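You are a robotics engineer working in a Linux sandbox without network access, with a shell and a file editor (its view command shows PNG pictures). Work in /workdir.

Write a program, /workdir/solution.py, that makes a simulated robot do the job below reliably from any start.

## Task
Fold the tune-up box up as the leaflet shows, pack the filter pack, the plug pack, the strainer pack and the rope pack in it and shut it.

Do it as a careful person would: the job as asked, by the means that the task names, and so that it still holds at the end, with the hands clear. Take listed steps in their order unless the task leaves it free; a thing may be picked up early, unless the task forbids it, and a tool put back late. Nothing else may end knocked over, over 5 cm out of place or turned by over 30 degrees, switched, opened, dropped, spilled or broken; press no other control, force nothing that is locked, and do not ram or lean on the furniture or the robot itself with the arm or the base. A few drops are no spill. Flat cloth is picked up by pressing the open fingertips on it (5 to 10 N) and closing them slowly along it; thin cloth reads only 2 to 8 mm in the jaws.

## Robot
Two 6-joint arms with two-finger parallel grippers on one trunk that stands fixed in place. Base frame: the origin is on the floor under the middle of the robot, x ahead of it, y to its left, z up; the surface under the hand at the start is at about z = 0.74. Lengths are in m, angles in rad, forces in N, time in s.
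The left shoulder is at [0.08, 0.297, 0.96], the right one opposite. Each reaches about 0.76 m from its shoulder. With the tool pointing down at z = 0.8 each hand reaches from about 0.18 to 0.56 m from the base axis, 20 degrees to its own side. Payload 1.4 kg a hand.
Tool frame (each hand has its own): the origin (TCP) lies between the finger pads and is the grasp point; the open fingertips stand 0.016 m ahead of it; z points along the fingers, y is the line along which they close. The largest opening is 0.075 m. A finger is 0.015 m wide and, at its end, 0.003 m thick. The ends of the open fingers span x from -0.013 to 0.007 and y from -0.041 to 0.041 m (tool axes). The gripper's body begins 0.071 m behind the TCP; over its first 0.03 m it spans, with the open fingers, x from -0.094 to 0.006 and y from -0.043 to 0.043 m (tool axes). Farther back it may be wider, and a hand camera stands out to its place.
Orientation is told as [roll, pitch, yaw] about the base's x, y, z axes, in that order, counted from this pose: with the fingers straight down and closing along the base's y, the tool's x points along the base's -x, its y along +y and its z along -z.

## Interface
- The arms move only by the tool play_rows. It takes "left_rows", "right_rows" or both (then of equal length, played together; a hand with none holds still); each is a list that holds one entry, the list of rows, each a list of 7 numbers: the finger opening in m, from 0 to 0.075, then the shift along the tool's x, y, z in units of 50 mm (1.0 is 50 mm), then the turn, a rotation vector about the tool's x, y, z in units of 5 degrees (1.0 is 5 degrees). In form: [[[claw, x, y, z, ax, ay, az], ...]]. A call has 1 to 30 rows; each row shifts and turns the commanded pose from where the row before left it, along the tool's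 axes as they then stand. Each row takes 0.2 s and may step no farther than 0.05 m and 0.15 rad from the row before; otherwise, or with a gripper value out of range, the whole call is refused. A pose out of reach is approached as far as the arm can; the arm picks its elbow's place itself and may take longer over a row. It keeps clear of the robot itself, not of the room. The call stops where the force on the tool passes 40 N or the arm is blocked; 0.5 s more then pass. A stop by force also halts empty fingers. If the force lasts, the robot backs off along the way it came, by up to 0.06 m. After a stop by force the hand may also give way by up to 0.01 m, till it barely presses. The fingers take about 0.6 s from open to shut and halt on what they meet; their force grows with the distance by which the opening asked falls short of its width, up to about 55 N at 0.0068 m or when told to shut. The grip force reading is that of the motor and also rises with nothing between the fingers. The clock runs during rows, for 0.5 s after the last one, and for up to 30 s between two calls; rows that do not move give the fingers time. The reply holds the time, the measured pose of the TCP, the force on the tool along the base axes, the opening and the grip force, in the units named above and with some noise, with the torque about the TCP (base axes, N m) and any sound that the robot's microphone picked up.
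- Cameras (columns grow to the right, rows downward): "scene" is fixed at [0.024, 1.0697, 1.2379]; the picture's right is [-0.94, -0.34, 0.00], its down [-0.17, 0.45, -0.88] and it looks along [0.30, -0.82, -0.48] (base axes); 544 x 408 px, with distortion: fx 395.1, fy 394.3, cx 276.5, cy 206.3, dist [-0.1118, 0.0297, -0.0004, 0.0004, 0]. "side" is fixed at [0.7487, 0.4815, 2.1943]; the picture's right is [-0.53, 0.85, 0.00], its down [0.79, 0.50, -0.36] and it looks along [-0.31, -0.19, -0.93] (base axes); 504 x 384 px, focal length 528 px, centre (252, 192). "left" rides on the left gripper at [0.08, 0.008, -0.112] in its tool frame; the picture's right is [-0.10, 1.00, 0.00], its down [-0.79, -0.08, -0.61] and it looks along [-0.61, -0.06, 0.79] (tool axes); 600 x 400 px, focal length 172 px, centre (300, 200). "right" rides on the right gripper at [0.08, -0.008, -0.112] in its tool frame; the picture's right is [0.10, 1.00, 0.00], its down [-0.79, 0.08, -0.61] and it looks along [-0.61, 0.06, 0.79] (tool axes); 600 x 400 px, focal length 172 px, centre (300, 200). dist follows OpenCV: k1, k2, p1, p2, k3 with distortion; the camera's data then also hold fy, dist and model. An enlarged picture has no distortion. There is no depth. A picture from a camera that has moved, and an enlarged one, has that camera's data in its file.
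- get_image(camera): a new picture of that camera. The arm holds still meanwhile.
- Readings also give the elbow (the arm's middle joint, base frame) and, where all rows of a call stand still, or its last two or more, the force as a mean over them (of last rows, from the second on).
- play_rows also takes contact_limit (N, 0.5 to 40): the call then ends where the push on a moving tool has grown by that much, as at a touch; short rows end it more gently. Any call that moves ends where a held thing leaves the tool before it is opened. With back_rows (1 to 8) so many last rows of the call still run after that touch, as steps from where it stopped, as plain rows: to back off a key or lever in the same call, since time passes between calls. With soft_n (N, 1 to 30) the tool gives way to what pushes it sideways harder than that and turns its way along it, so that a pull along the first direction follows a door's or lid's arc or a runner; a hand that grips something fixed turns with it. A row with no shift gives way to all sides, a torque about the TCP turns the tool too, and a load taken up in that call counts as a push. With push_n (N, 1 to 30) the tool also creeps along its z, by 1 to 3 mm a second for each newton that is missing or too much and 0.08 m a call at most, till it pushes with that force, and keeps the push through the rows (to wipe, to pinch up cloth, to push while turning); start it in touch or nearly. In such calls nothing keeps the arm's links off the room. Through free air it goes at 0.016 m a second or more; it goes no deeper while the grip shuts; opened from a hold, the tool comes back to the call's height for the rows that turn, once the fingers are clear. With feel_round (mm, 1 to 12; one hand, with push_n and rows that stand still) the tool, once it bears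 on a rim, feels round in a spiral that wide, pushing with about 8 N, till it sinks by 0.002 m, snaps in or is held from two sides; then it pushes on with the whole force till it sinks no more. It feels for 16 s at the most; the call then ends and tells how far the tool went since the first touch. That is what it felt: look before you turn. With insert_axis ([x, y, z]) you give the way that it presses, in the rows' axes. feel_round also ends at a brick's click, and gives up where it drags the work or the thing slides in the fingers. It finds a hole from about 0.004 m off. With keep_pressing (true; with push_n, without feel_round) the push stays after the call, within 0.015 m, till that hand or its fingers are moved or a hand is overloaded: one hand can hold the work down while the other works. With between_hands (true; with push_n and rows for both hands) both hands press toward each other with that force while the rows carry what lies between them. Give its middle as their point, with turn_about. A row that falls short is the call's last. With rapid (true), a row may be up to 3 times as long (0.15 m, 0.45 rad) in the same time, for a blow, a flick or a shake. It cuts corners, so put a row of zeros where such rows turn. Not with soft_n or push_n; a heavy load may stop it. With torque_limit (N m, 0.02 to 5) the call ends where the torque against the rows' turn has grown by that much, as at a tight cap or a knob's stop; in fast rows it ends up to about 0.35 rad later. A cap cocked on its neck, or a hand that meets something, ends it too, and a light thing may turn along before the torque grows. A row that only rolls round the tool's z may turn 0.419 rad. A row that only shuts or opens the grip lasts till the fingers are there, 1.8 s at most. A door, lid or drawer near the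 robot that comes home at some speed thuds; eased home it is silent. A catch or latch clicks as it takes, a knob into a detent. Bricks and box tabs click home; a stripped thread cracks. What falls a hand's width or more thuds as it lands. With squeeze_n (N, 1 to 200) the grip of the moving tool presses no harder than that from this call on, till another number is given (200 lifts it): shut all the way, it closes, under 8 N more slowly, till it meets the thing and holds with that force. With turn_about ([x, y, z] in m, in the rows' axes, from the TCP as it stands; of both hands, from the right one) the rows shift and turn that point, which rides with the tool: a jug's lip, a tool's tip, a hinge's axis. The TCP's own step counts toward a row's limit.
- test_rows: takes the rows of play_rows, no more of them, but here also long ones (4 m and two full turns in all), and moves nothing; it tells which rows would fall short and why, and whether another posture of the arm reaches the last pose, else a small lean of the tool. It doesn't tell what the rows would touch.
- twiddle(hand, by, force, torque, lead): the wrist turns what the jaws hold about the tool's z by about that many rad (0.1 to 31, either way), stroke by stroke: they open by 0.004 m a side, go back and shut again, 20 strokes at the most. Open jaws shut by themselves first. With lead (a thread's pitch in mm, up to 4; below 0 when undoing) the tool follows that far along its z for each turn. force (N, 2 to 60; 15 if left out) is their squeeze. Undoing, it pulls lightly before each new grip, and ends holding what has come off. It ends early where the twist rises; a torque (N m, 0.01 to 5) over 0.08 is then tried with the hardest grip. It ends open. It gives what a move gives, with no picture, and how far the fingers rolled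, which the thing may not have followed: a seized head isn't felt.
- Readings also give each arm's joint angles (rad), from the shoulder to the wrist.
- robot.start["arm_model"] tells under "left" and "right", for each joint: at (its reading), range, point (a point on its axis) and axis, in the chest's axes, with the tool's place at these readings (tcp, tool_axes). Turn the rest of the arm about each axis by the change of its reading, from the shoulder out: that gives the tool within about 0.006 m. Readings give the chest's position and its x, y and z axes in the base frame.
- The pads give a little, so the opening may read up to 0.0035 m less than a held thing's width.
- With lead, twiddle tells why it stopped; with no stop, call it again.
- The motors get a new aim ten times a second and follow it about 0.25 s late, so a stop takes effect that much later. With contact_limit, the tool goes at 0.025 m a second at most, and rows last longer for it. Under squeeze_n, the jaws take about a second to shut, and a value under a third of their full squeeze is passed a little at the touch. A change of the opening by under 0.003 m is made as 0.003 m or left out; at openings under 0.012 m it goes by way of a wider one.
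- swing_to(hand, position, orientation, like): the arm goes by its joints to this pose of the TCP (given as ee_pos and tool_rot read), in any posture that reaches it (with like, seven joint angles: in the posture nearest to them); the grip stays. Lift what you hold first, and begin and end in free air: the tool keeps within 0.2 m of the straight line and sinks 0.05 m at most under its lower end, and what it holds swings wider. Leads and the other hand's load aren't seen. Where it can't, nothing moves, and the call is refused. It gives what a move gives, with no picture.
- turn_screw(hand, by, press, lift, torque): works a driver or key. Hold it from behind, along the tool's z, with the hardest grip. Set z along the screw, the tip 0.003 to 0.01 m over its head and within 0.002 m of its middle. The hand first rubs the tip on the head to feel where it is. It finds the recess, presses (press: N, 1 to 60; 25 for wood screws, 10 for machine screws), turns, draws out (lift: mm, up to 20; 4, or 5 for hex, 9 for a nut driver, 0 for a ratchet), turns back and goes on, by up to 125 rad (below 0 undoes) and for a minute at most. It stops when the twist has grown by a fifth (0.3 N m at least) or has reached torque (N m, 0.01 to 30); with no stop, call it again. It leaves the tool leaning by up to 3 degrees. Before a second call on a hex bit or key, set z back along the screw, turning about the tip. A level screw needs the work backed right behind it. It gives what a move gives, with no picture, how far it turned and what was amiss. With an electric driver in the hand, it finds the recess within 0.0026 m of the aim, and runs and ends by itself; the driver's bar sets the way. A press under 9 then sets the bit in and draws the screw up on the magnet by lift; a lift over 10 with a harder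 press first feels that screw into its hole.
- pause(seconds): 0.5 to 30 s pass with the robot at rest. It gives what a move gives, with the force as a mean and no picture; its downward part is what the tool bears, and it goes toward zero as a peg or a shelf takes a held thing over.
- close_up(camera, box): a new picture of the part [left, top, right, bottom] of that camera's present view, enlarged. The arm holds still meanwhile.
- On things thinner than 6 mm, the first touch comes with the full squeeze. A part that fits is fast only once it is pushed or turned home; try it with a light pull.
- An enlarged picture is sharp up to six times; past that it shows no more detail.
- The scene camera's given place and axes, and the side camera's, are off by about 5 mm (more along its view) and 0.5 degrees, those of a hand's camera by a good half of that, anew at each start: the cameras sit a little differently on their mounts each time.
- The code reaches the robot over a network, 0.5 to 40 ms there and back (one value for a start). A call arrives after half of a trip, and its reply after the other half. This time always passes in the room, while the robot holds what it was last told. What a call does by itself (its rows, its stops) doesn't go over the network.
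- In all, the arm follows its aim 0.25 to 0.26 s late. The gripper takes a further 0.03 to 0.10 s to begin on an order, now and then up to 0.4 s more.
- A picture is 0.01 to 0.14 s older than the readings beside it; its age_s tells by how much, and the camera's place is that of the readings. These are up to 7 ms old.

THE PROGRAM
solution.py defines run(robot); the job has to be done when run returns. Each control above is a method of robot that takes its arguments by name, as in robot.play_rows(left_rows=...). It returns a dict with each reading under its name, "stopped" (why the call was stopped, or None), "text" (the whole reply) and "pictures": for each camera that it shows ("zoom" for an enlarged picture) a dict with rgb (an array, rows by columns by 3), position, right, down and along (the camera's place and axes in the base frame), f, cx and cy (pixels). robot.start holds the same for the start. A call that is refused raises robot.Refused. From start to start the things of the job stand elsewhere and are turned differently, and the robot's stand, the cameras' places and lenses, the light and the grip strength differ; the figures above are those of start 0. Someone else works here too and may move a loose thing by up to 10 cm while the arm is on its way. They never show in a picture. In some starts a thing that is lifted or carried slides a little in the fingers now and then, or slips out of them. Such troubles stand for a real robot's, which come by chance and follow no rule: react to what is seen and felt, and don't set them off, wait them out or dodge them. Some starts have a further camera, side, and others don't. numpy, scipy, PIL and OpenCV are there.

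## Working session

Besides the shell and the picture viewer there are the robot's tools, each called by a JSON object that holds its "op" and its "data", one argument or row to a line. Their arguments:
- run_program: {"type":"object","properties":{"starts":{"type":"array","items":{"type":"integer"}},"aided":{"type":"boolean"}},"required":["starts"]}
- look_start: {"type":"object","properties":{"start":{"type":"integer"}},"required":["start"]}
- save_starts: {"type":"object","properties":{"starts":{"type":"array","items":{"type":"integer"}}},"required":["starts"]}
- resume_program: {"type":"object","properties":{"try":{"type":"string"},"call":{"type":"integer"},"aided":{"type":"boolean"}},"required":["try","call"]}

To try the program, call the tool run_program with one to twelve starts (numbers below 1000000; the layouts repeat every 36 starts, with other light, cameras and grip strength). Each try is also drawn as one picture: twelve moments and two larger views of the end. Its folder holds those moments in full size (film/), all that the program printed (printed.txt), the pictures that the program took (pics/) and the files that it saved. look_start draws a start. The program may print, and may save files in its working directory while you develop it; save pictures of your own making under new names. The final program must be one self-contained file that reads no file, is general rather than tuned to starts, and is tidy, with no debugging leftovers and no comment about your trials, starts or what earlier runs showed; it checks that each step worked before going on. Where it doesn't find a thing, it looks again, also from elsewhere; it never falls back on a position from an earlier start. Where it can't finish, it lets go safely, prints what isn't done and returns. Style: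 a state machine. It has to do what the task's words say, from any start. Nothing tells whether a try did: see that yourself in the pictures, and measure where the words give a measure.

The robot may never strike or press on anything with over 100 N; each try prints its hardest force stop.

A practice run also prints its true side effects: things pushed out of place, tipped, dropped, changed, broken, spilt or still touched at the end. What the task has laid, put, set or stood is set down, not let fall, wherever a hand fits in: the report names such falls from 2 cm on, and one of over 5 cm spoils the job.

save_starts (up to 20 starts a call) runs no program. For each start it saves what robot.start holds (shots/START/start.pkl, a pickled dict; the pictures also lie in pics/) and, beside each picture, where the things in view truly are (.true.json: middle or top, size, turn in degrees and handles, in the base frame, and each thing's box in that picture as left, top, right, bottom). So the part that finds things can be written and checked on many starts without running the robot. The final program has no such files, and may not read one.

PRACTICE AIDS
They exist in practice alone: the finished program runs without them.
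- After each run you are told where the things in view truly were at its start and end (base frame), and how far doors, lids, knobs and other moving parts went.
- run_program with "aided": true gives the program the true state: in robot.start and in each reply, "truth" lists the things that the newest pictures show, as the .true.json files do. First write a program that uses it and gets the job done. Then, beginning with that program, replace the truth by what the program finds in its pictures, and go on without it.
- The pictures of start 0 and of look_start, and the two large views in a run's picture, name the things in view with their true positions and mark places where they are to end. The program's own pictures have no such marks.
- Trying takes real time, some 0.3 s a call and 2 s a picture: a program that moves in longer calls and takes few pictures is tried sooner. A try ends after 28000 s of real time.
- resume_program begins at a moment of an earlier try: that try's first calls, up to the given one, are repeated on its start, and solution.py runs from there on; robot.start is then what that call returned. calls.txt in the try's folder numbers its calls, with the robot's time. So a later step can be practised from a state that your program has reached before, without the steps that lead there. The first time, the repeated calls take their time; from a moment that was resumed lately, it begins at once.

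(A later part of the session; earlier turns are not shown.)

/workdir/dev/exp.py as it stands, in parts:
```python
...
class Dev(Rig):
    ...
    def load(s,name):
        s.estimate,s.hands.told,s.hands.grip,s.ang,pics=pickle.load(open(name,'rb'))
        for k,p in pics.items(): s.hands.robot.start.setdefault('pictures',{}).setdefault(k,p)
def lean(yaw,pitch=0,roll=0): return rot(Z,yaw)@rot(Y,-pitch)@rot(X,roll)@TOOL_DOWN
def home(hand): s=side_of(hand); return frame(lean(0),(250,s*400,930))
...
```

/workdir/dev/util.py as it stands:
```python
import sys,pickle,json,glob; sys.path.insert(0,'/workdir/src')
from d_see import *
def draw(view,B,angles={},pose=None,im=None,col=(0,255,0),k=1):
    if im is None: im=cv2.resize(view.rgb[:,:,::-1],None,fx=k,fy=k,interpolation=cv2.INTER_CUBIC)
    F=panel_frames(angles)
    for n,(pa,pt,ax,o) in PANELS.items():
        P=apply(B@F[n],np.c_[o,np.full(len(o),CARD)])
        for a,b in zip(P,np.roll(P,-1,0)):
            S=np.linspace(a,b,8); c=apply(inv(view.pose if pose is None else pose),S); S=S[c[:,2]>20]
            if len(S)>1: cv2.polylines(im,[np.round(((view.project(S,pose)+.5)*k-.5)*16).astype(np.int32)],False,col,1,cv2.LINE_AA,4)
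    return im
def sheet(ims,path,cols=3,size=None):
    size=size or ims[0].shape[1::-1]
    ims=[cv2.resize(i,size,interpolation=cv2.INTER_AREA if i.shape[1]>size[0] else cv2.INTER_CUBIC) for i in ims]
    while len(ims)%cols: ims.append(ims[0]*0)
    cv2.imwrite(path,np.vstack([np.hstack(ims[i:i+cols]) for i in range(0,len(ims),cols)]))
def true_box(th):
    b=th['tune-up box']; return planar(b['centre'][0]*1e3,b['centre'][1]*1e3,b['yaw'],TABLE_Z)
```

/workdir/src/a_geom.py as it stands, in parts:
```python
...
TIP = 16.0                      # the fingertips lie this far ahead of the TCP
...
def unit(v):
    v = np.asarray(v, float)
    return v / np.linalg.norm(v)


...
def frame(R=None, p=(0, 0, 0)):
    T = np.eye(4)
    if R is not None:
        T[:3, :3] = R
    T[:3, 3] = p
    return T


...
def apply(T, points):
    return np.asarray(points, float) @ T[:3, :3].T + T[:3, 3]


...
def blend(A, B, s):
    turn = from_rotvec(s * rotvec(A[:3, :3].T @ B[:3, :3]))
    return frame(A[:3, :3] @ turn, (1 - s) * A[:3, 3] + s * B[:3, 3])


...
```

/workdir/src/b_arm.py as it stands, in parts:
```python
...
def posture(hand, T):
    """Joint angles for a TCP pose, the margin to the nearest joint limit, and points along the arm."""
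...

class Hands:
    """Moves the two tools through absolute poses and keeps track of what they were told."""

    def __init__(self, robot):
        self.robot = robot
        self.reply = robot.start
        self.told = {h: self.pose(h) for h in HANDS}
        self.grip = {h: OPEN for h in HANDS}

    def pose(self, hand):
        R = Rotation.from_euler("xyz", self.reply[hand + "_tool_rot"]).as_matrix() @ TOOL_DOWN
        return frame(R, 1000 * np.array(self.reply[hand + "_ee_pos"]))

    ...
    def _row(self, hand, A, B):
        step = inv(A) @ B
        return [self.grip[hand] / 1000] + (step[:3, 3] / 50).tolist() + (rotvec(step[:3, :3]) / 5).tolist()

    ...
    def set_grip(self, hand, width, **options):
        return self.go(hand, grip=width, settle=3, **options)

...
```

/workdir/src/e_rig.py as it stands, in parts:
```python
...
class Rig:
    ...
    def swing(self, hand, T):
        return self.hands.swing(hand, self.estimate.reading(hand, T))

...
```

{"op": "resume_program", "data": {
  "try": "015_start21",
  "call": 54,
  "aided": true
}}

```text
start 21: the program ran to its end; ended at 59 s after 18 calls; force stops 0; side effects: none; picture: runs/021_start21/film.png
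truly, at the start (base frame, m): tune-up box middle [0.462, 0.039, 0.741], turned -1.0 degrees; filter pack middle [0.372, -0.276, 0.753], turned 173.0 degrees; tune-up box inside top [0.462, 0.041, 0.743], turned -1.0 degrees; plug pack middle [0.489, -0.223, 0.752], turned 16.0 degrees; strainer pack middle [0.621, -0.353, 0.754], turned 8.0 degrees; rope pack middle [0.631, -0.236, 0.752], turned -141.0 degrees; tune-up box left side middle [0.339, 0.042, 0.741], turned to 0.0 degrees (shut 90.0, open 0.0); tune-up box left front ear middle [0.337, -0.071, 0.741], turned to -0.0 degrees (shut 90.0, open 0.0); tune-up box left back ear middle [0.341, 0.154, 0.741], turned to 0.0 degrees (shut 90.0, open 0.0); tune-up box front wall middle [0.46, -0.074, 0.741], turned to -0.0 degrees (shut 90.0, open 0.0); tune-up box back wall middle [0.464, 0.153, 0.741], turned to -0.0 degrees (shut 90.0, open 0.0); tune-up box wall top middle [0.459, -0.104, 0.741], turned to -0.0 degrees (shut 90.0, open 0.0); tune-up box left lid wing middle [0.354, 0.266, 0.741], turned to 0.0 degrees (shut 90.0, open 0.0); tune-up box inner wall middle [0.459, -0.133, 0.741], turned to -0.0 degrees (shut 90.0, open 0.0); tune-up box lid middle [0.466, 0.261, 0.741], turned to 0.0 degrees (shut 90.0, open 0.0); tune-up box right side middle [0.585, 0.037, 0.741], turned to 0.0 degrees (shut 90.0, open 0.0)
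truly, at the end (base frame, m): tune-up box middle [0.429, 0.027, 0.742], turned -2.0 degrees; filter pack middle [0.372, -0.276, 0.753], turned 173.0 degrees; tune-up box inside top [0.429, 0.029, 0.743], turned -2.0 degrees; plug pack middle [0.489, -0.223, 0.752], turned 16.0 degrees; strainer pack middle [0.621, -0.353, 0.754], turned 8.0 degrees; rope pack middle [0.631, -0.236, 0.752], turned -141.0 degrees; tune-up box back wall middle [0.432, 0.141, 0.742], turned to 0.0 degrees (shut 90.0, open 0.0); tune-up box left side middle [0.306, 0.032, 0.742], turned to 0.0 degrees (shut 90.0, open 0.0); tune-up box left back ear middle [0.309, 0.144, 0.742], turned to 0.0 degrees (shut 90.0, open 0.0); tune-up box front wall middle [0.425, -0.086, 0.742], turned to 0.0 degrees (shut 90.0, open 0.0); tune-up box right side middle [0.552, 0.023, 0.742], turned to 0.0 degrees (shut 90.0, open 0.0); tune-up box left front ear middle [0.302, -0.081, 0.742], turned to 0.0 degrees (shut 90.0, open 0.0); tune-up box right back ear middle [0.555, 0.136, 0.742], turned to 0.0 degrees (shut 90.0, open 0.0); tune-up box wall top middle [0.424, -0.116, 0.742], turned to -0.0 degrees (shut 90.0, open 0.0); tune-up box lid middle [0.436, 0.249, 0.742], turned to -0.0 degrees (shut 90.0, open 0.0); tune-up box left lid wing middle [0.323, 0.256, 0.742], turned to 0.0 degrees (shut 90.0, open 0.0)
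truly, parts that move: tune-up box left side turns from 90 (shut) to 0 (open) degrees: 0 at the start, 0 to 0 on the way, 0 at the end; tune-up box left front ear turns from 90 (shut) to 0 (open) degrees: -0 at the start, -0 to -0 on the way, 0 at the end; tune-up box left back ear turns from 90 (shut) to 0 (open) degrees: 0 at the start, 0 to 0 on the way, 0 at the end; tune-up box front wall turns from 90 (shut) to 0 (open) degrees: -0 at the start, -0 to -0 on the way, 0 at the end; tune-up box back wall turns from 90 (shut) to 0 (open) degrees: -0 at the start, -0 to -0 on the way, 0 at the end; tune-up box wall top turns from 90 (shut) to 0 (open) degrees: -0 at the start, -0 to -0 on the way, -0 at the end; tune-up box left lid wing turns from 90 (shut) to 0 (open) degrees: 0 at the start, 0 to 0 on the way, 0 at the end; tune-up box inner wall turns from 90 (shut) to 0 (open) degrees: -0 at the start, -0 to -0 on the way, -0 at the end
{'stopped': None, 'text': 'right hand would fall short: row 2 (row 2: the arm would meet the other arm; short by 0.14 m and 0.0 rad; no clear posture reaches the last pose from here)', 'right hand would fall short': 'row 2 (row 2: the arm would meet the other arm; short by 0.14 m and 0.0 rad; no clear posture reaches the last pose from here)', 'pictures': {}}
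{'stopped': None, 'text': "right hand would fall short: row 2 (row 2: the arm would meet the robot's body; short by 0.078 m and 0.0 rad; no clear posture reaches the last pose from here)", 'right hand would fall short': "row 2 (row 2: the arm would meet the robot's body; short by 0.078 m and 0.0 rad; no clear posture reaches the last pose from here)", 'pictures': {}}
refit left 0.96 [ 0.5  0.5 -0.3]
touch left expected 3 felt 4.1 F=5.7
lever 21 t=48.8  box=[461, 39, 741],-1,0 | l tip=[ 0.  20.8  3. ] F=[ 0.5 -1.1  8.2] g=74.9
lever 9 t=49.9  box=[461, 39, 741],-1,0 | l tip=[ 0.  20.8  3. ] F=[-0.5 -0.8  9. ] g=74.9
turn 5 [-0.02, 0.08, -0.15] t=51.5  box=[461, 39, 741],-1,0 | l tip=[-0.4 21.1  2.9] F=[-1.4  1.7  8.5] g=74.9
turn 10 [-0.14, 0.23, -0.04] t=53.0  box=[461, 39, 741],-1,0 | l tip=[-2.9 21.8  2.8] F=[2.  0.3 8.9] g=74.9
turn 20 [-0.2, 0.2, -0.09] t=54.9  box=[461, 39, 741],-1,0 | l tip=[-8.8 24.4  3. ] F=[1.6 0.6 8.5] g=74.9
drag 20 t=56.4  box=[456, 36, 741],-1,0 | l tip=[-16.1  21.3   3.6] F=[ 7.1  1.5 13. ] g=74.5
drag 60 t=58.5  box=[431, 28, 741],-2,0 | l tip=[-44.6  13.4   3.9] F=[ 3.8  3.1 15.6] g=74.5
```

```bash
cd /workdir; cat > solution.py <<'EOF'
import sys; sys.path.insert(0,'/workdir/dev')
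from exp import *
import re
def test(R,hand,*Ts):
    H=R.hands; tr=[H.told[hand],*Ts]
    return H.robot.test_rows(**{hand+'_rows':[[H._row(hand,a,b) for a,b in zip(tr,tr[1:])]]})['text']
def run(robot):
    R=Dev(robot); H=R.hands; rng=np.random.default_rng(0); out=[]
    H.swing('right',frame(lean(40),(260,-330,860)))
    for k,(Lp,g) in enumerate([(None,75),((-40,0,0),75),((-40,35,0),0),((-130,0,-30),0),((50,0,30),75),((-90,30,0),0),((0,20,20),0)]):
        L=home('left') if Lp is None else frame(lean(*Lp),(400,30,790))
        print(H.swing('left',L)); H.set_grip('left',g); H.set_grip('right',g); L=H.pose('left'); n=0
        while n<(130 if Lp is None else 70):
            d=rot(Z,rng.uniform(-100,190))@X; tilt=rng.uniform(0,55)
            Rr=rot(np.cross(Z,d),-tilt)@lean(rng.uniform(-70,155))
            if Lp is None:
                y=rng.uniform(-330,120); z=rng.uniform(755,1000); A=frame(Rr,(380,y,z)); Bp=frame(Rr,(100,y,z))
            else:
                p=L[:3,3]+rng.normal(0,1,3)*(40,10,20)+(0,0,rng.uniform(0,100)); A=frame(Rr,p+rot(Z,rng.uniform(-140,-70))@X*270); Bp=frame(Rr,p)
            if posture('right',A)[1]<5 or posture('right',blend(A,Bp,.5))[1]<3: continue
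            t=test(R,'right',A,Bp); n+=1; out.append((k,g,L,A,Bp,t))
    pickle.dump(out,open('/workdir/dev/probes.pkl','wb'))
EOF
```

```text
(no output)
```

{"op": "resume_program", "data": {
  "try": "015_start21",
  "call": 40
}}

```text
start 21: the program ran to its end; ended at 54 s after 572 calls; force stops 0; side effects: none; picture: runs/022_start21/film.png
truly, at the start (base frame, m): tune-up box middle [0.462, 0.039, 0.741], turned -1.0 degrees; filter pack middle [0.372, -0.276, 0.753], turned 173.0 degrees; tune-up box inside top [0.462, 0.041, 0.743], turned -1.0 degrees; plug pack middle [0.489, -0.223, 0.752], turned 16.0 degrees; strainer pack middle [0.621, -0.353, 0.754], turned 8.0 degrees; rope pack middle [0.631, -0.236, 0.752], turned -141.0 degrees; tune-up box left side middle [0.339, 0.042, 0.741], turned to 0.0 degrees (shut 90.0, open 0.0); tune-up box left front ear middle [0.337, -0.071, 0.741], turned to -0.0 degrees (shut 90.0, open 0.0); tune-up box left back ear middle [0.341, 0.154, 0.741], turned to 0.0 degrees (shut 90.0, open 0.0); tune-up box front wall middle [0.46, -0.074, 0.741], turned to -0.0 degrees (shut 90.0, open 0.0); tune-up box back wall middle [0.464, 0.153, 0.741], turned to -0.0 degrees (shut 90.0, open 0.0); tune-up box wall top middle [0.459, -0.104, 0.741], turned to -0.0 degrees (shut 90.0, open 0.0); tune-up box left lid wing middle [0.354, 0.266, 0.741], turned to 0.0 degrees (shut 90.0, open 0.0); tune-up box inner wall middle [0.459, -0.133, 0.741], turned to -0.0 degrees (shut 90.0, open 0.0); tune-up box lid middle [0.466, 0.261, 0.741], turned to 0.0 degrees (shut 90.0, open 0.0); tune-up box right side middle [0.585, 0.037, 0.741], turned to 0.0 degrees (shut 90.0, open 0.0)
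truly, at the end (base frame, m): tune-up box middle [0.462, 0.039, 0.741], turned -1.0 degrees; filter pack middle [0.372, -0.276, 0.753], turned 173.0 degrees; tune-up box inside top [0.462, 0.041, 0.743], turned -1.0 degrees; plug pack middle [0.489, -0.223, 0.752], turned 16.0 degrees; strainer pack middle [0.621, -0.353, 0.754], turned 8.0 degrees; rope pack middle [0.631, -0.236, 0.752], turned -141.0 degrees; tune-up box left side middle [0.339, 0.042, 0.741], turned to 0.0 degrees (shut 90.0, open 0.0); tune-up box front wall middle [0.46, -0.074, 0.741], turned to -0.0 degrees (shut 90.0, open 0.0); tune-up box back wall middle [0.464, 0.153, 0.741], turned to -0.0 degrees (shut 90.0, open 0.0); tune-up box left front ear middle [0.337, -0.071, 0.741], turned to -0.0 degrees (shut 90.0, open 0.0); tune-up box left back ear middle [0.341, 0.154, 0.741], turned to 0.0 degrees (shut 90.0, open 0.0); tune-up box wall top middle [0.459, -0.104, 0.741], turned to -0.0 degrees (shut 90.0, open 0.0); tune-up box inner wall middle [0.459, -0.133, 0.741], turned to -0.0 degrees (shut 90.0, open 0.0); tune-up box right side middle [0.585, 0.037, 0.741], turned to 0.0 degrees (shut 90.0, open 0.0); tune-up box right front ear middle [0.583, -0.075, 0.741], turned to -0.0 degrees (shut 90.0, open 0.0); tune-up box right back ear middle [0.587, 0.15, 0.741], turned to 0.0 degrees (shut 90.0, open 0.0)
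truly, parts that move: tune-up box left side turns from 90 (shut) to 0 (open) degrees: 0 at the start, 0 to 0 on the way, 0 at the end; tune-up box left front ear turns from 90 (shut) to 0 (open) degrees: -0 at the start, -0 to -0 on the way, -0 at the end; tune-up box left back ear turns from 90 (shut) to 0 (open) degrees: 0 at the start, 0 to 0 on the way, 0 at the end; tune-up box front wall turns from 90 (shut) to 0 (open) degrees: -0 at the start, -0 to -0 on the way, -0 at the end; tune-up box back wall turns from 90 (shut) to 0 (open) degrees: -0 at the start, -0 to -0 on the way, -0 at the end; tune-up box wall top turns from 90 (shut) to 0 (open) degrees: -0 at the start, -0 to -0 on the way, -0 at the end; tune-up box left lid wing turns from 90 (shut) to 0 (open) degrees: 0 at the start, 0 to 0 on the way, 0 at the end; tune-up box inner wall turns from 90 (shut) to 0 (open) degrees: -0 at the start, -0 to -0 on the way, -0 at the end
True
True
True
False
False
True
True
```

```bash
cd /workdir; cat > dev/clear_fit.py <<'EOF'
import sys; sys.path.insert(0,'/workdir/dev')
from exp import *
import re,collections
from scipy.optimize import least_squares
D=pickle.load(open('/workdir/dev/probes.pkl','rb'))
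cnt=collections.Counter(); arm=[]; body=[]
for k,g,L,A,B,t in D:
    m=re.search(r'row (\d): ([^;]*); short by ([\d.]+) m and ([\d.]+) rad',t)
    if not m: cnt[t[:50]]+=1; continue
    cnt[m[1],m[2]]+=1
    if m[1]!='2' or float(m[4])>0.01: continue
    d=float(m[3])*1000; n=np.linalg.norm(A[:3,3]-B[:3,3]); T=blend(B,A,d/n)
    if d>n-3 or posture('right',T)[1]<2: continue
    (arm if 'other' in m[2] else body if 'body' in m[2] else []).append((g,L,T))
print(cnt,len(arm),len(body))
def pts(hand,T,p):
    q,_,P=posture(hand,T); s=np.linspace(0,1,7)[:,None]
    a=apply(T,(p[0],0,p[1])); b=apply(T,(p[2],0,p[3]))
    return [a+(b-a)*s, P[3]+(b-P[3])*s, P[2]+(P[3]-P[2])*s, P[1]+(P[2]-P[1])*s], p[4:8]
def gap(L,T,p):
    a,ra=pts('left',L,p); b,rb=pts('right',T,p)
    return min(np.linalg.norm(x[:,None]-y[None],axis=2).min()-r1-r2 for x,r1 in zip(a,ra) for y,r2 in zip(b,rb))
best=None
for p0 in ([0,0,-40,-90,20,60,60,60],[-10,-20,-40,-70,40,70,70,70],[-44,-60,-44,-100,50,70,60,60]):
    r=least_squares(lambda p:[gap(L,T,p) for g,L,T in arm],p0,loss='soft_l1',f_scale=3,diff_step=1e-3,x_scale=10)
    print(r.x,np.percentile(r.fun,[0,5,25,50,75,95,100]))
for g,L,T in arm[:25]:
    wl=posture('left',L)[2];wr=posture('right',T)[2]
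    print(g,round(np.linalg.norm(L[:3,3]-T[:3,3])),[round(np.linalg.norm(apply(L,(x,0,z))-apply(T,(x,0,z)))) for x,z in((-44,-60),(-44,-100),(-44,-166),(80,-112))],round(np.linalg.norm(wl[2]-wr[2])))
for g,L,T in body[:25]:
    P=posture('right',T)[2]; print(T[:3,3],apply(T,(-44,0,-80)),P[3],P[2],apply(T,(80,0,-112)))
EOF
python dev/clear_fit.py
```

```text
Counter({('2', 'the arm would meet the other arm'): 322, ('2', "the arm would meet the robot's body"): 98, ('1', "the arm would meet the robot's body"): 59, 'every row is in reach': 47, ('2', 'joint 4 at its end (1 is at the shoulder)'): 16, ('2', 'joint 6 at its end (1 is at the shoulder)'): 4, ('1', 'the arm would meet the other arm'): 4}) 321 98
[ 73.3 -33.7 -54.8 -43.1  -0.1  19.4  69.8   1.2] [-44.6 -19.1  -7.8  -0.1   7.6  22.8  47.9]
[ -10.5  181.9 -100.3 -243.6   15.8   -1.8   69.5 -116. ] [-35.4 -18.9  -7.1   0.3   7.6  22.7  58.5]
[ -32.6  -57.2  -47.9 -161.8   37.    68.7   52.7   66.6] [-68.7 -20.1  -9.    0.1   8.7  25.5  87.2]
75 101 [100, 113, 146, 269] 160
75 208 [188, 177, 160, 183] 152
75 114 [128, 134, 144, 120] 151
75 47 [76, 97, 132, 113] 133
75 94 [106, 120, 147, 226] 182
75 51 [64, 84, 117, 166] 124
75 116 [97, 111, 140, 291] 148
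75 96 [73, 93, 135, 179] 139
75 227 [179, 172, 160, 322] 150
75 121 [116, 124, 139, 171] 139
75 145 [127, 127, 130, 202] 132
75 200 [174, 157, 132, 162] 127
75 220 [166, 155, 139, 254] 144
75 136 [120, 138, 172, 327] 177
75 196 [165, 162, 158, 293] 152
75 159 [113, 118, 132, 234] 126
75 187 [169, 169, 170, 225] 170
75 111 [114, 139, 187, 178] 213
75 179 [133, 136, 141, 283] 139
75 119 [129, 133, 143, 129] 141
75 217 [165, 153, 135, 232] 113
75 158 [144, 149, 160, 291] 171
75 167 [144, 146, 150, 231] 155
75 187 [152, 153, 154, 285] 155
75 159 [191, 192, 192, 213] 192
[ 161.  -322.6  954.3] [ 180.7 -380.2 1022.3] [ 178.7 -402.2 1105.7] [ 187.2 -409.5 1178.9] [ 119.1 -283.5 1079.4]
[ 234.  -195.1  858.6] [ 224.3 -118.   906.5] [182.6 -70.  964.8] [ 195.3  -46.2 1033.8] [ 127.3 -192.   945.4]
[275.  -21.5 914.4] [186.4 -10.  933.1] [117.2 -23.8 982.8] [ 109.9  -58.9 1047.5] [ 229.7  -83.6 1028.5]
[188.   -5.3 883.7] [226.4 -59.9 946. ] [ 231.7  -90.9 1026.4] [ 220.  -105.1 1098.1] [ 133.9    1.3 1010.1]
[291.   90.3 842.7] [230.8 129.6 898.9] [192.6 136.4 976. ] [ 191.3  132.1 1049.9] [286.5  39.1 970.3]
[ 208.  -177.9  850.9] [ 216.6 -162.6  940.5] [ 205.9 -186.5 1022.7] [ 190.  -198.8 1094. ] [ 160.1 -277.3  933.3]
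[ 259.  -226.2  767.7] [ 228.2 -160.   822.5] [ 208.2 -129.9  900.9] [ 214.1 -123.1  974.3] [ 255.4 -256.7  901.9]
[217.  -68.9 828.2] [ 230.8 -107.   910. ] [ 215.2 -111.8  994.7] [ 207.7 -120.9 1067.8] [145.4 -14.1 932.2]
[151.   99.6 877.5] [180.   49.7 948.2] [ 171.2  -16.8 1002.6] [ 150.4  -69.7 1050. ] [ 72.   -8.1 910.9]
[289.   97.  867.7] [212.8 100.6 917.9] [168.4  81.4 989.3] [ 160.4   53.4 1057.4] [294.9  33.4 989.6]
[199.   23.6 856.6] [246.9  23.5 934.3] [ 266.5  -10.9 1011. ] [ 257.4  -23.6 1083.3] [170.7 -79.  943.9]
[253.   85.6 820.2] [223.7 115.4 901.4] [208.9 103.4 985.5] [ 204.    90.  1058.1] [262.2  -4.6 923.7]
[ 182.  -322.8  940.7] [ 180.1 -281.  1021.8] [ 179.7 -283.3 1108.1] [ 179.  -283.4 1182.1] [ 183.9 -405.7 1050.5]
[303.   48.6 771.3] [289.6 -31.3 813.4] [245.3 -81.8 867.6] [ 208.  -125.7  914.1] [195.   43.4 856.6]
[294.  -77.  818.4] [228.  -53.2 876.8] [193.3 -53.1 955.8] [ 186.2  -66.3 1028.3] [ 310.7 -120.   948.1]
[ 317.  -274.   825.6] [ 293.5 -251.   910.8] [ 237.2 -218.6  967.6] [ 200.1 -235.7 1029.3] [ 191.6 -219.   840.2]
[241.  -77.8 825.7] [209.  -79.4 911.1] [ 194.  -120.5  985.5] [ 172.2 -149.6 1050. ] [ 254.6 -197.5  892.1]
[252.  101.6 845.5] [205.5 121.3 921.6] [148.1 100.7 982.6] [ 140.6   66.8 1047.9] [165.2   4.2 889.3]
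[207.  -36.3 822.1] [237.5 -42.  907.9] [241.2 -12.6 989. ] [ 253.6    7.1 1059.3] [162.4  61.7 907.8]
[194.   59.2 769.6] [238.7 -17.7 790.5] [254.8 -83.7 843.7] [ 226.  -115.7  903.8] [161.    2.1 890.4]
[197.   66.6 880.1] [153.1 106.5 949.5] [ 131.4  110.5 1033. ] [ 131.4  110.7 1107. ] [ 211.9    6.  1002.8]
[ 282.  -247.8  970.6] [ 242.1 -246.7 1052.7] [ 171.7 -246.5 1102.6] [ 119.2 -271.7 1148.3] [ 144.4 -249.1  970. ]
[ 163.  -242.2  896.5] [ 155.4 -196.9  975.4] [ 140.1 -194.9 1060.3] [ 136.  -200.3 1134. ] [ 131.1 -318.7 1006.4]
[ 128.  -105.   937.3] [ 140.  -191.6  963.7] [ 121.8 -258.  1015.7] [  78.3 -287.5 1067.9] [  51.8 -145.7 1044.5]
[124.   80.7 942.6] [  88.8   88.3 1026.5] [  26.7   72.2 1084.2] [  27.9   58.9 1157. ] [  2.7  18.6 962.2]
```

```bash
cd /workdir; cat > dev/clear_fit2.py <<'EOF'
exec(open('/workdir/dev/clear_fit.py').read().split('def pts')[0])
def balls(hand,T,p):
    sh,el,fe,wr=posture(hand,T)[2]
    out=unit(np.cross(T[:3,2],np.cross(Z,wr-sh))); lat=unit(np.cross(Z,wr-sh))
    g=[(0,0,0,12),(-15,0,-30,25),(-20,20,-72,p[0]),(-20,-20,-72,p[0]),(-70,20,-72,p[0]),(-70,-20,-72,p[0]),(-44,0,-115,p[1]),(-44,0,-166,p[2]),(83,0,-120,p[3]),(30,0,-123,10)]
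    g=np.array(g,float); c=list(apply(T,g[:,:3])); r=list(g[:,3])
    c+=[fe,wr+p[7]*out,(fe+wr)/2+p[8]*out]+[fe+(el-fe)*s for s in (.25,.5,.75,1)]; r+=[p[4],p[5],p[9]]+[p[6]]*4
    return np.array(c),np.array(r)
def gap(L,T,p):
    a,ra=balls('left',L,p); b,rb=balls('right',T,p)
    return (np.linalg.norm(a[:,None]-b[None],axis=2)-ra[:,None]-rb[None]).min()-p[10]
def bgap(T,p):
    a,r=balls('right',T,p); lo=np.array([-200,-410,p[12]]); hi=np.array([p[11],410,p[13]])
    d=np.linalg.norm(np.maximum(0,np.maximum(lo-a,a-hi)),axis=1)-r
    m=np.hypot(a[:,0]-p[15],a[:,1])-p[14]-r
    return min(d.min(),m.min())-p[10]
p0=np.array([28,32,35,20,45,32,40,45,40,32,35,130,835,905,30,-30.])
f=lambda p:np.r_[[gap(L,T,p) for g,L,T in arm],[bgap(T,p) for g,L,T in body],(p-p0)*.3]
r=least_squares(f,p0,loss='soft_l1',f_scale=3,diff_step=1e-3,x_scale=10)
print(r.x); print(np.percentile(r.fun[:len(arm)],[0,5,25,50,75,95,100]),np.percentile(r.fun[len(arm):len(arm)+len(body)],[0,5,25,50,75,95,100]))
EOF
python dev/clear_fit2.py
```

```text
Counter({('2', 'the arm would meet the other arm'): 322, ('2', "the arm would meet the robot's body"): 98, ('1', "the arm would meet the robot's body"): 59, 'every row is in reach': 47, ('2', 'joint 4 at its end (1 is at the shoulder)'): 16, ('2', 'joint 6 at its end (1 is at the shoulder)'): 4, ('1', 'the arm would meet the other arm'): 4}) 321 98
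[ 37.6  32.8  38.2  36.7  69.7  55.5  50.5  65.6  58.9  51.9 -37.1 198.1 835.  994.6  31.7 -31.8]
[-24.4 -12.3  -5.    0.2   4.8  15.8  34.9] [-32.6 -18.9  -0.5  -0.5   0.4  12.1  19.6]
```

```bash
cd /workdir; python - <<'EOF'
s=open('src/b_arm.py').read()
s=s.replace('''class Hands:
''','''def build_finger_balls():
    """Balls (x, distance from the pad, z, radius) that fill one finger."""
    balls = []
    for depth in (1.5, 6, 11, 17, 24, 31, 39, 48, 58, 70):
        radius = np.interp(depth, (0, 30, 58, 68), (3, 7.5, 19, 23)) / 2
        back = np.interp(depth, (0, 58, 68), (-5, -64, -100)) + radius
        count = math.ceil((7 - radius - back) / max(5, 1.3 * radius)) + 1
        balls += [(x, radius, TIP - depth, radius) for x in np.linspace(back, 7 - radius, count)]
    return np.array(balls)


FINGER_BALLS = build_finger_balls()
PALM_BALLS = np.array([(x, y, -78, 14) for x in (-84, -64, -44, -24, -6) for y in (-30, -10, 10, 30)]
                      + [(-44, 0, -z, 30) for z in (105, 125, 145, 166)]
                      + [(83, 0, -120, 24), (50, 0, -123, 12), (25, 0, -123, 12), (0, 0, -122, 12)], float)


def finger_balls(T, gap):
    x, y, z, radius = FINGER_BALLS.T
    centres = np.vstack([np.c_[x, s * (gap / 2 + y), z] for s in (-1, 1)])
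    return np.c_[apply(T, centres), np.tile(radius, 2)]


def arm_balls(T, joints):
    """Balls (centre, radius) round the gripper's body and the arm, in the base frame."""
    shoulder, elbow, forearm_end, wrist = joints
    outward = unit(np.cross(T[:3, 2], np.cross(Z, wrist - shoulder)))
    arm = [(*forearm_end, 52), (*(wrist + 65 * outward), 38), (*((forearm_end + wrist) / 2 + 58 * outward), 34)]
    arm += [(*(forearm_end + s * (elbow - forearm_end)), 36) for s in (0.2, 0.4, 0.6, 0.8)]
    return np.vstack([np.c_[apply(T, PALM_BALLS[:, :3]), PALM_BALLS[:, 3]], arm])


class Hands:
''')
open('src/b_arm.py','w').write(s)
EOF
cat > dev/clear_fit3.py <<'EOF'
exec(open('/workdir/dev/clear_fit.py').read().split('def pts')[0])
def B(h,T,g): return np.vstack([arm_balls(T,posture(h,T)[2]),finger_balls(T,g)[::9]])
def gap(L,T,g):
    a,b=B('left',L,g),B('right',T,g)
    return (np.linalg.norm(a[:,None,:3]-b[None,:,:3],axis=2)-a[:,None,3]-b[None,:,3]).min()
print(np.percentile([gap(L,T,g) for g,L,T in arm],[0,5,25,50,75,95,100]))
def bgap(T,g,p):
    b=B('right',T,g); a=b[:,:3]; r=b[:,3]; lo=np.array([-200,-410,p[1]]); hi=np.array([p[0],410,p[2]])
    d=np.linalg.norm(np.maximum(0,np.maximum(lo-a,a-hi)),axis=1)-r
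    s=np.linalg.norm(a[:-8-len(finger_balls(T,g)[::9])+1]-(60,-300,p[4]),axis=1)-p[5]-r[:-8-len(finger_balls(T,g)[::9])+1]
    m=np.hypot(a[:,0]-p[7],a[:,1])-p[6]-r
    return min(d.min(),s.min(),m.min())-p[3]
p0=np.array([130,835,905,30,960,60,30,-30.])
r=least_squares(lambda p:np.r_[[bgap(T,g,p) for g,L,T in body],(p-p0)*.1],p0,loss='soft_l1',f_scale=3,diff_step=1e-3,x_scale=10)
print(r.x,np.percentile(r.fun[:-8],[0,5,25,50,75,95,100]))
print(len(FINGER_BALLS))
EOF
python dev/clear_fit3.py
```

```text
Counter({('2', 'the arm would meet the other arm'): 322, ('2', "the arm would meet the robot's body"): 98, ('1', "the arm would meet the robot's body"): 59, 'every row is in reach': 47, ('2', 'joint 4 at its end (1 is at the shoulder)'): 16, ('2', 'joint 6 at its end (1 is at the shoulder)'): 4, ('1', 'the arm would meet the other arm'): 4}) 321 98
[-30.  -20.1  -9.8  -4.    0.6   6.   25.7]
[195.8 835.  951.1 -22.1 977.7  80.8  48.6 -47.2] [-17.7  -7.9  -1.9  -1.9   8.1  14.6  19.3]
60
```

```bash
cd /workdir; ls; ls src dev runs | head -80; wc -l src/*.py dev/*.py solution.py
```

```text
dev
pics
runs
shots
solution.py
src
start0
view
dev:
__pycache__
cal21.pkl
cal3.pkl
calfit.py
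calfit2.py
calfit3.py
clear_fit.py
clear_fit2.py
clear_fit3.py
exp.py
fit0.py
geo.py
kin_test.py
mont.py
probes.pkl
rect.py
rect2.py
s21a.pkl
s21b.pkl
s21c.pkl
summ.py
t1.py
util.py

runs:
003_start4
004_start4
005_start2
006_start2
007_start21
007_start3
008_start3
008_start39
009_start3
010_start3
011_start3
012_start21
013_start21
014_start21
015_start21
016_start21
017_start21
018_start21
019_start21
020_start21
021_start21
022_start21

src:
__pycache__
a_geom.py
b_arm.py
c_box.py
d_see.py
e_rig.py
  104 src/a_geom.py
  214 src/b_arm.py
   89 src/c_box.py
  245 src/d_see.py
   62 src/e_rig.py
   29 dev/calfit.py
   18 dev/calfit2.py
   27 dev/calfit3.py
   31 dev/clear_fit.py
   20 dev/clear_fit2.py
   16 dev/clear_fit3.py
   83 dev/exp.py
   55 dev/fit0.py
   17 dev/geo.py
   10 dev/kin_test.py
   11 dev/mont.py
   14 dev/rect.py
   13 dev/rect2.py
   10 dev/summ.py
   12 dev/t1.py
   18 dev/util.py
   22 solution.py
 1120 total
```

```bash
cd /workdir; cat src/a_geom.py src/b_arm.py
```

```text
import math

import cv2
import numpy as np
from scipy import ndimage
from scipy.spatial.transform import Rotation

# Lengths are in mm and angles in degrees everywhere; the robot's units appear only in Robot calls.

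X, Y, Z = np.eye(3)
TOOL_DOWN = np.diag([-1.0, 1.0, -1.0])
HANDS = ("left", "right")
TIP = 16.0                      # the fingertips lie this far ahead of the TCP
OPEN = 75.0


class Trouble(Exception):
    """A step did not work."""


def unit(v):
    v = np.asarray(v, float)
    return v / np.linalg.norm(v)


def wrap(angle, period=360.0):
    return (angle + period / 2) % period - period / 2


def sind(a):
    return math.sin(math.radians(a))


def cosd(a):
    return math.cos(math.radians(a))


def heading(v):
    return math.degrees(math.atan2(v[1], v[0]))


def rot(axis, angle):
    x, y, z = unit(axis)
    k = np.array([[0, -z, y], [z, 0, -x], [-y, x, 0]])
    return np.eye(3) + sind(angle) * k + (1 - cosd(angle)) * k @ k


def rotvec(R):
    return np.degrees(Rotation.from_matrix(R).as_rotvec())


def from_rotvec(v):
    return Rotation.from_rotvec(np.radians(v)).as_matrix()


def frame(R=None, p=(0, 0, 0)):
    T = np.eye(4)
    if R is not None:
        T[:3, :3] = R
    T[:3, 3] = p
    return T


def shift(*p):
    return frame(None, p[0] if len(p) == 1 else p)


def inv(T):
    return frame(T[:3, :3].T, -T[:3, :3].T @ T[:3, 3])


def apply(T, points):
    return np.asarray(points, float) @ T[:3, :3].T + T[:3, 3]


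def turn_about(point, axis, angle):
    R = rot(axis, angle)
    return frame(R, point - R @ np.asarray(point, float))


def planar(x, y, yaw, z=0.0):
    return frame(rot(Z, yaw), (x, y, z))


def blend(A, B, s):
    turn = from_rotvec(s * rotvec(A[:3, :3].T @ B[:3, :3]))
    return frame(A[:3, :3] @ turn, (1 - s) * A[:3, 3] + s * B[:3, 3])


def apart(A, B):
    """Distance and angle between two poses."""
    return np.linalg.norm(A[:3, 3] - B[:3, 3]), np.linalg.norm(rotvec(A[:3, :3].T @ B[:3, :3]))


def aim(along, camera_side):
    """Tool orientation with the fingers pointing along one direction and the camera toward another."""
    z = unit(along)
    x = unit(np.asarray(camera_side, float) - z * np.dot(z, camera_side))
    return np.column_stack([x, np.cross(z, x), z])


def tip_pose(R, point, tip=(0, 0, TIP)):
    """The TCP pose that puts a given point of the fingers on a point."""
    return frame(R, np.asarray(point, float) - R @ np.asarray(tip, float))
from a_geom import *


# ---------------------------------------------------------------- arms

JOINT_LOW = np.array([-148.0, -88.0, 2.0, -88.0, 2.0, -118.0])
JOINT_HIGH = np.array([173.0, 118.0, 175.0, 88.0, 178.0, 118.0])
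SHOULDER_Z = 960.0
UPPER_ARM, FOREARM, FOREARM_SLOPE = 264.0, math.hypot(245, 60), math.atan2(60, 245)
WRIST_IN_TOOL = np.array([-44.0, 0.0, -166.3])


def side_of(hand):
    return 1.0 if hand == "left" else -1.0


def arm_base(hand):
    return np.array([60.0, 300.0 * side_of(hand), SHOULDER_Z])


def posture(hand, T):
    """Joint angles for a TCP pose, the margin to the nearest joint limit, and points along the arm."""
    s = side_of(hand)
    wrist = apply(T, WRIST_IN_TOOL)
    d = wrist - arm_base(hand)
    yaw = heading(d)
    plane = rot(Z, yaw)
    R = plane.T @ T[:3, :3]
    pitch = math.atan2(-R[0, 2], -R[2, 2])
    roll = math.degrees(math.asin(max(-1.0, min(1.0, R[1, 2]))))
    rest = (rot(Y, math.degrees(pitch)) @ rot(X, roll)).T @ R @ TOOL_DOWN
    spin = heading(rest[:, 0])
    r = math.hypot(d[0], d[1]) - 20 + 74 * math.sin(pitch)
    h = d[2] + 74 * math.cos(pitch)
    span = math.hypot(r, h)
    spare = UPPER_ARM + FOREARM - span
    span = min(max(span, 30.0), UPPER_ARM + FOREARM - 1e-6)
    upper = math.atan2(h, r) + math.acos((UPPER_ARM ** 2 + span ** 2 - FOREARM ** 2) / (2 * UPPER_ARM * span))
    er, eh = UPPER_ARM * math.cos(upper), UPPER_ARM * math.sin(upper)
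    fore = math.degrees(FOREARM_SLOPE - math.atan2(h - eh, r - er))
    q2 = 90 - math.degrees(upper)
    q = np.array([-s * yaw, q2, 90 + fore - q2, 90 + math.degrees(pitch) - fore, 90 + s * roll, s * spin])
    margin = min(np.min(q - JOINT_LOW), np.min(JOINT_HIGH - q), spare)
    points = [arm_base(hand) + plane @ (20 + a, 0, b) for a, b in ((0, 0), (er, eh), (r, h))] + [wrist]
    return q, margin, np.array(points)


def true_pose(hand, q, errors):
    """The TCP pose for joint readings, given the arm's errors: 6 joint offsets, then 7 link shifts."""
    s = side_of(hand)
    q = q + errors[:6]
    links = ((rot(Z, -s * q[0]), arm_base(hand)), (rot(Y, q[1]), (20, 0, 0)), (rot(Y, q[2] - 90), (0, 0, 264)),
             (rot(Y, q[3] - 90), (245, 0, 60)), (rot(X, s * (q[4] - 90)), (0, 0, -74)),
             (rot(Z, s * q[5]), (0, 0, 0)), (TOOL_DOWN, (-44, 0, -166.3)))
    T = np.eye(4)
    for (R, p), off in zip(links, errors[6:].reshape(7, 3)):
        T = T @ frame(R, p + off)
    return T


def camera_mount(hand):
    s = side_of(hand)
    axes = np.array([[-0.0978 * s, -0.7866, -0.6096], [0.9952, -0.0773 * s, -0.0599 * s], [0, -0.6126, 0.7904]])
    return frame(Rotation.from_matrix(axes).as_matrix(), (79.8, 7.8 * s, -112.0))


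def cuboid(xs, ys, zs):
    return np.array([(x, y, z) for x in xs for y in ys for z in zs], float)


def rod(a, b, radius):
    along = unit(np.subtract(b, a))
    across = unit(np.cross(along, X if abs(along[0]) < 0.8 else Y))
    ring = np.array([rot(along, k * 45) @ across for k in range(8)]) * radius * 1.05
    return np.vstack([a + ring, b + ring])


def gripper_parts(hand, gap):
    """Convex pieces of the gripper in the tool frame."""
    levels = ((TIP, -5, 3), (-14, -35, 7.5), (-42, -64, 19), (-52, -100, 23), (-65, -100, 23))
    parts = []
    for s in (-1, 1):
        rings = [cuboid((x, 7), (s * gap / 2, s * (gap / 2 + t)), (z,)) for z, x, t in levels]
        parts += [np.vstack(pair) for pair in zip(rings, rings[1:])]
    y = 8 * side_of(hand)
    return parts + [cuboid((-97, 7), (-43, 43), (-90, -65)), rod((-44, 0, -90), (-44, 0, -200), 29),
                    cuboid((68, 98), (y - 12, y + 12), (-135, -105)), rod((-20, 0, -122), (75, y, -124), 6)]


def arm_parts(hand, T):
    """Convex pieces of the arm in the base frame."""
    shoulder, elbow, forearm_end, wrist = posture(hand, T)[2]
    outward = unit(np.cross(T[:3, 2], np.cross(Z, wrist - shoulder)))
    return [rod(shoulder, elbow, 42), rod(elbow, forearm_end, 45), rod(forearm_end, wrist, 40),
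            rod(wrist, wrist + 72 * outward, 32), rod(forearm_end, wrist + 55 * outward, 32)]


def build_finger_balls():
    """Balls (x, distance from the pad, z, radius) that fill one finger."""
    balls = []
    for depth in (1.5, 6, 11, 17, 24, 31, 39, 48, 58, 70):
        radius = np.interp(depth, (0, 30, 58, 68), (3, 7.5, 19, 23)) / 2
        back = np.interp(depth, (0, 58, 68), (-5, -64, -100)) + radius
        count = math.ceil((7 - radius - back) / max(5, 1.3 * radius)) + 1
        balls += [(x, radius, TIP - depth, radius) for x in np.linspace(back, 7 - radius, count)]
    return np.array(balls)


FINGER_BALLS = build_finger_balls()
PALM_BALLS = np.array([(x, y, -78, 14) for x in (-84, -64, -44, -24, -6) for y in (-30, -10, 10, 30)]
                      + [(-44, 0, -z, 30) for z in (105, 125, 145, 166)]
                      + [(83, 0, -120, 24), (50, 0, -123, 12), (25, 0, -123, 12), (0, 0, -122, 12)], float)


def finger_balls(T, gap):
    x, y, z, radius = FINGER_BALLS.T
    centres = np.vstack([np.c_[x, s * (gap / 2 + y), z] for s in (-1, 1)])
    return np.c_[apply(T, centres), np.tile(radius, 2)]


def arm_balls(T, joints):
    """Balls (centre, radius) round the gripper's body and the arm, in the base frame."""
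    shoulder, elbow, forearm_end, wrist = joints
    outward = unit(np.cross(T[:3, 2], np.cross(Z, wrist - shoulder)))
    arm = [(*forearm_end, 52), (*(wrist + 65 * outward), 38), (*((forearm_end + wrist) / 2 + 58 * outward), 34)]
    arm += [(*(forearm_end + s * (elbow - forearm_end)), 36) for s in (0.2, 0.4, 0.6, 0.8)]
    return np.vstack([np.c_[apply(T, PALM_BALLS[:, :3]), PALM_BALLS[:, 3]], arm])


class Hands:
    """Moves the two tools through absolute poses and keeps track of what they were told."""

    def __init__(self, robot):
        self.robot = robot
        self.reply = robot.start
        self.told = {h: self.pose(h) for h in HANDS}
        self.grip = {h: OPEN for h in HANDS}

    def pose(self, hand):
        R = Rotation.from_euler("xyz", self.reply[hand + "_tool_rot"]).as_matrix() @ TOOL_DOWN
        return frame(R, 1000 * np.array(self.reply[hand + "_ee_pos"]))

    def force(self, hand):
        return np.array(self.reply[hand + "_contact_force"], float)

    def gap(self, hand):
        return 1000 * self.reply[hand + "_finger_gap"]

    def swing(self, hand, T):
        """Goes by the joints; returns whether the robot found a way."""
        q = np.radians(posture(hand, T)[0])
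        try:
            self.reply = self.robot.swing_to(
                hand=hand, position=(T[:3, 3] / 1000).tolist(), like=np.insert(q, 2, 0.0).tolist(),
                orientation=Rotation.from_matrix(T[:3, :3] @ TOOL_DOWN).as_euler("xyz").tolist())
        except self.robot.Refused:
            return False
        self.told[hand] = self.pose(hand) if self.reply["stopped"] else T.copy()
        return not self.reply["stopped"]

    def move(self, paths, speed=150.0, turn=35.0, grip=None, settle=0, **options):
        """Follows the waypoints {hand: [pose, ...]}; two hands pass their waypoints together.

        Returns why the robot stopped early, or None.
        """
        step, twist = min(0.2 * speed, 45.0), min(0.2 * turn, 8.0)
        count = max(len(p) for p in paths.values())
        tracks = {h: [self.told[h]] for h in paths}
        for i in range(count):
            legs = {h: (tracks[h][-1], p[i] if i < len(p) else tracks[h][-1]) for h, p in paths.items()}
            gaps = [apart(*leg) for leg in legs.values()]
            n = max(1, math.ceil(max(max(d / step, a / twist) for d, a in gaps) - 1e-6))
            for h, leg in legs.items():
                tracks[h] += [blend(*leg, (k + 1) / n) for k in range(n)]
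        for h in paths:
            tracks[h] += [tracks[h][-1]] * max(settle, 2 - len(tracks[h]))
        self.grip.update(grip or {})
        total = len(next(iter(tracks.values()))) - 1
        for first in range(0, total, 30):
            part = {h: t[first:first + 31] for h, t in tracks.items()}
            rows = {h + "_rows": [[self._row(h, a, b) for a, b in zip(t, t[1:])]] for h, t in part.items()}
            self.reply = self.robot.play_rows(**rows, **options)
            stopped = self.reply["stopped"]
            for h, t in part.items():
                self.told[h] = self._told_after(h, t, stopped)
            if stopped:
                return stopped
        return None

    def _row(self, hand, A, B):
        step = inv(A) @ B
        return [self.grip[hand] / 1000] + (step[:3, 3] / 50).tolist() + (rotvec(step[:3, :3]) / 5).tolist()

    def _told_after(self, hand, track, stopped):
        if not stopped:
            return track[-1]
        here = self.pose(hand)
        if "row's line" not in stopped:
            return here
        fine = [blend(a, b, s) for a, b in zip(track, track[1:]) for s in np.linspace(0, 1, 21)]
        return min(fine, key=lambda T: np.dot(apart(T, here), (1.0, 0.5)))

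    def go(self, hand, *poses, grip=None, **options):
        return self.move({hand: list(poses)}, grip=None if grip is None else {hand: grip}, **options)

    def set_grip(self, hand, width, **options):
        return self.go(hand, grip=width, settle=3, **options)

    def picture(self, camera, box=None):
        if box is None:
            self.seen = self.robot.get_image(camera=camera)
        else:
            self.seen = self.robot.close_up(camera=camera, box=[int(round(b)) for b in box])
        return self.seen["pictures"][camera if box is None else "zoom"]
```

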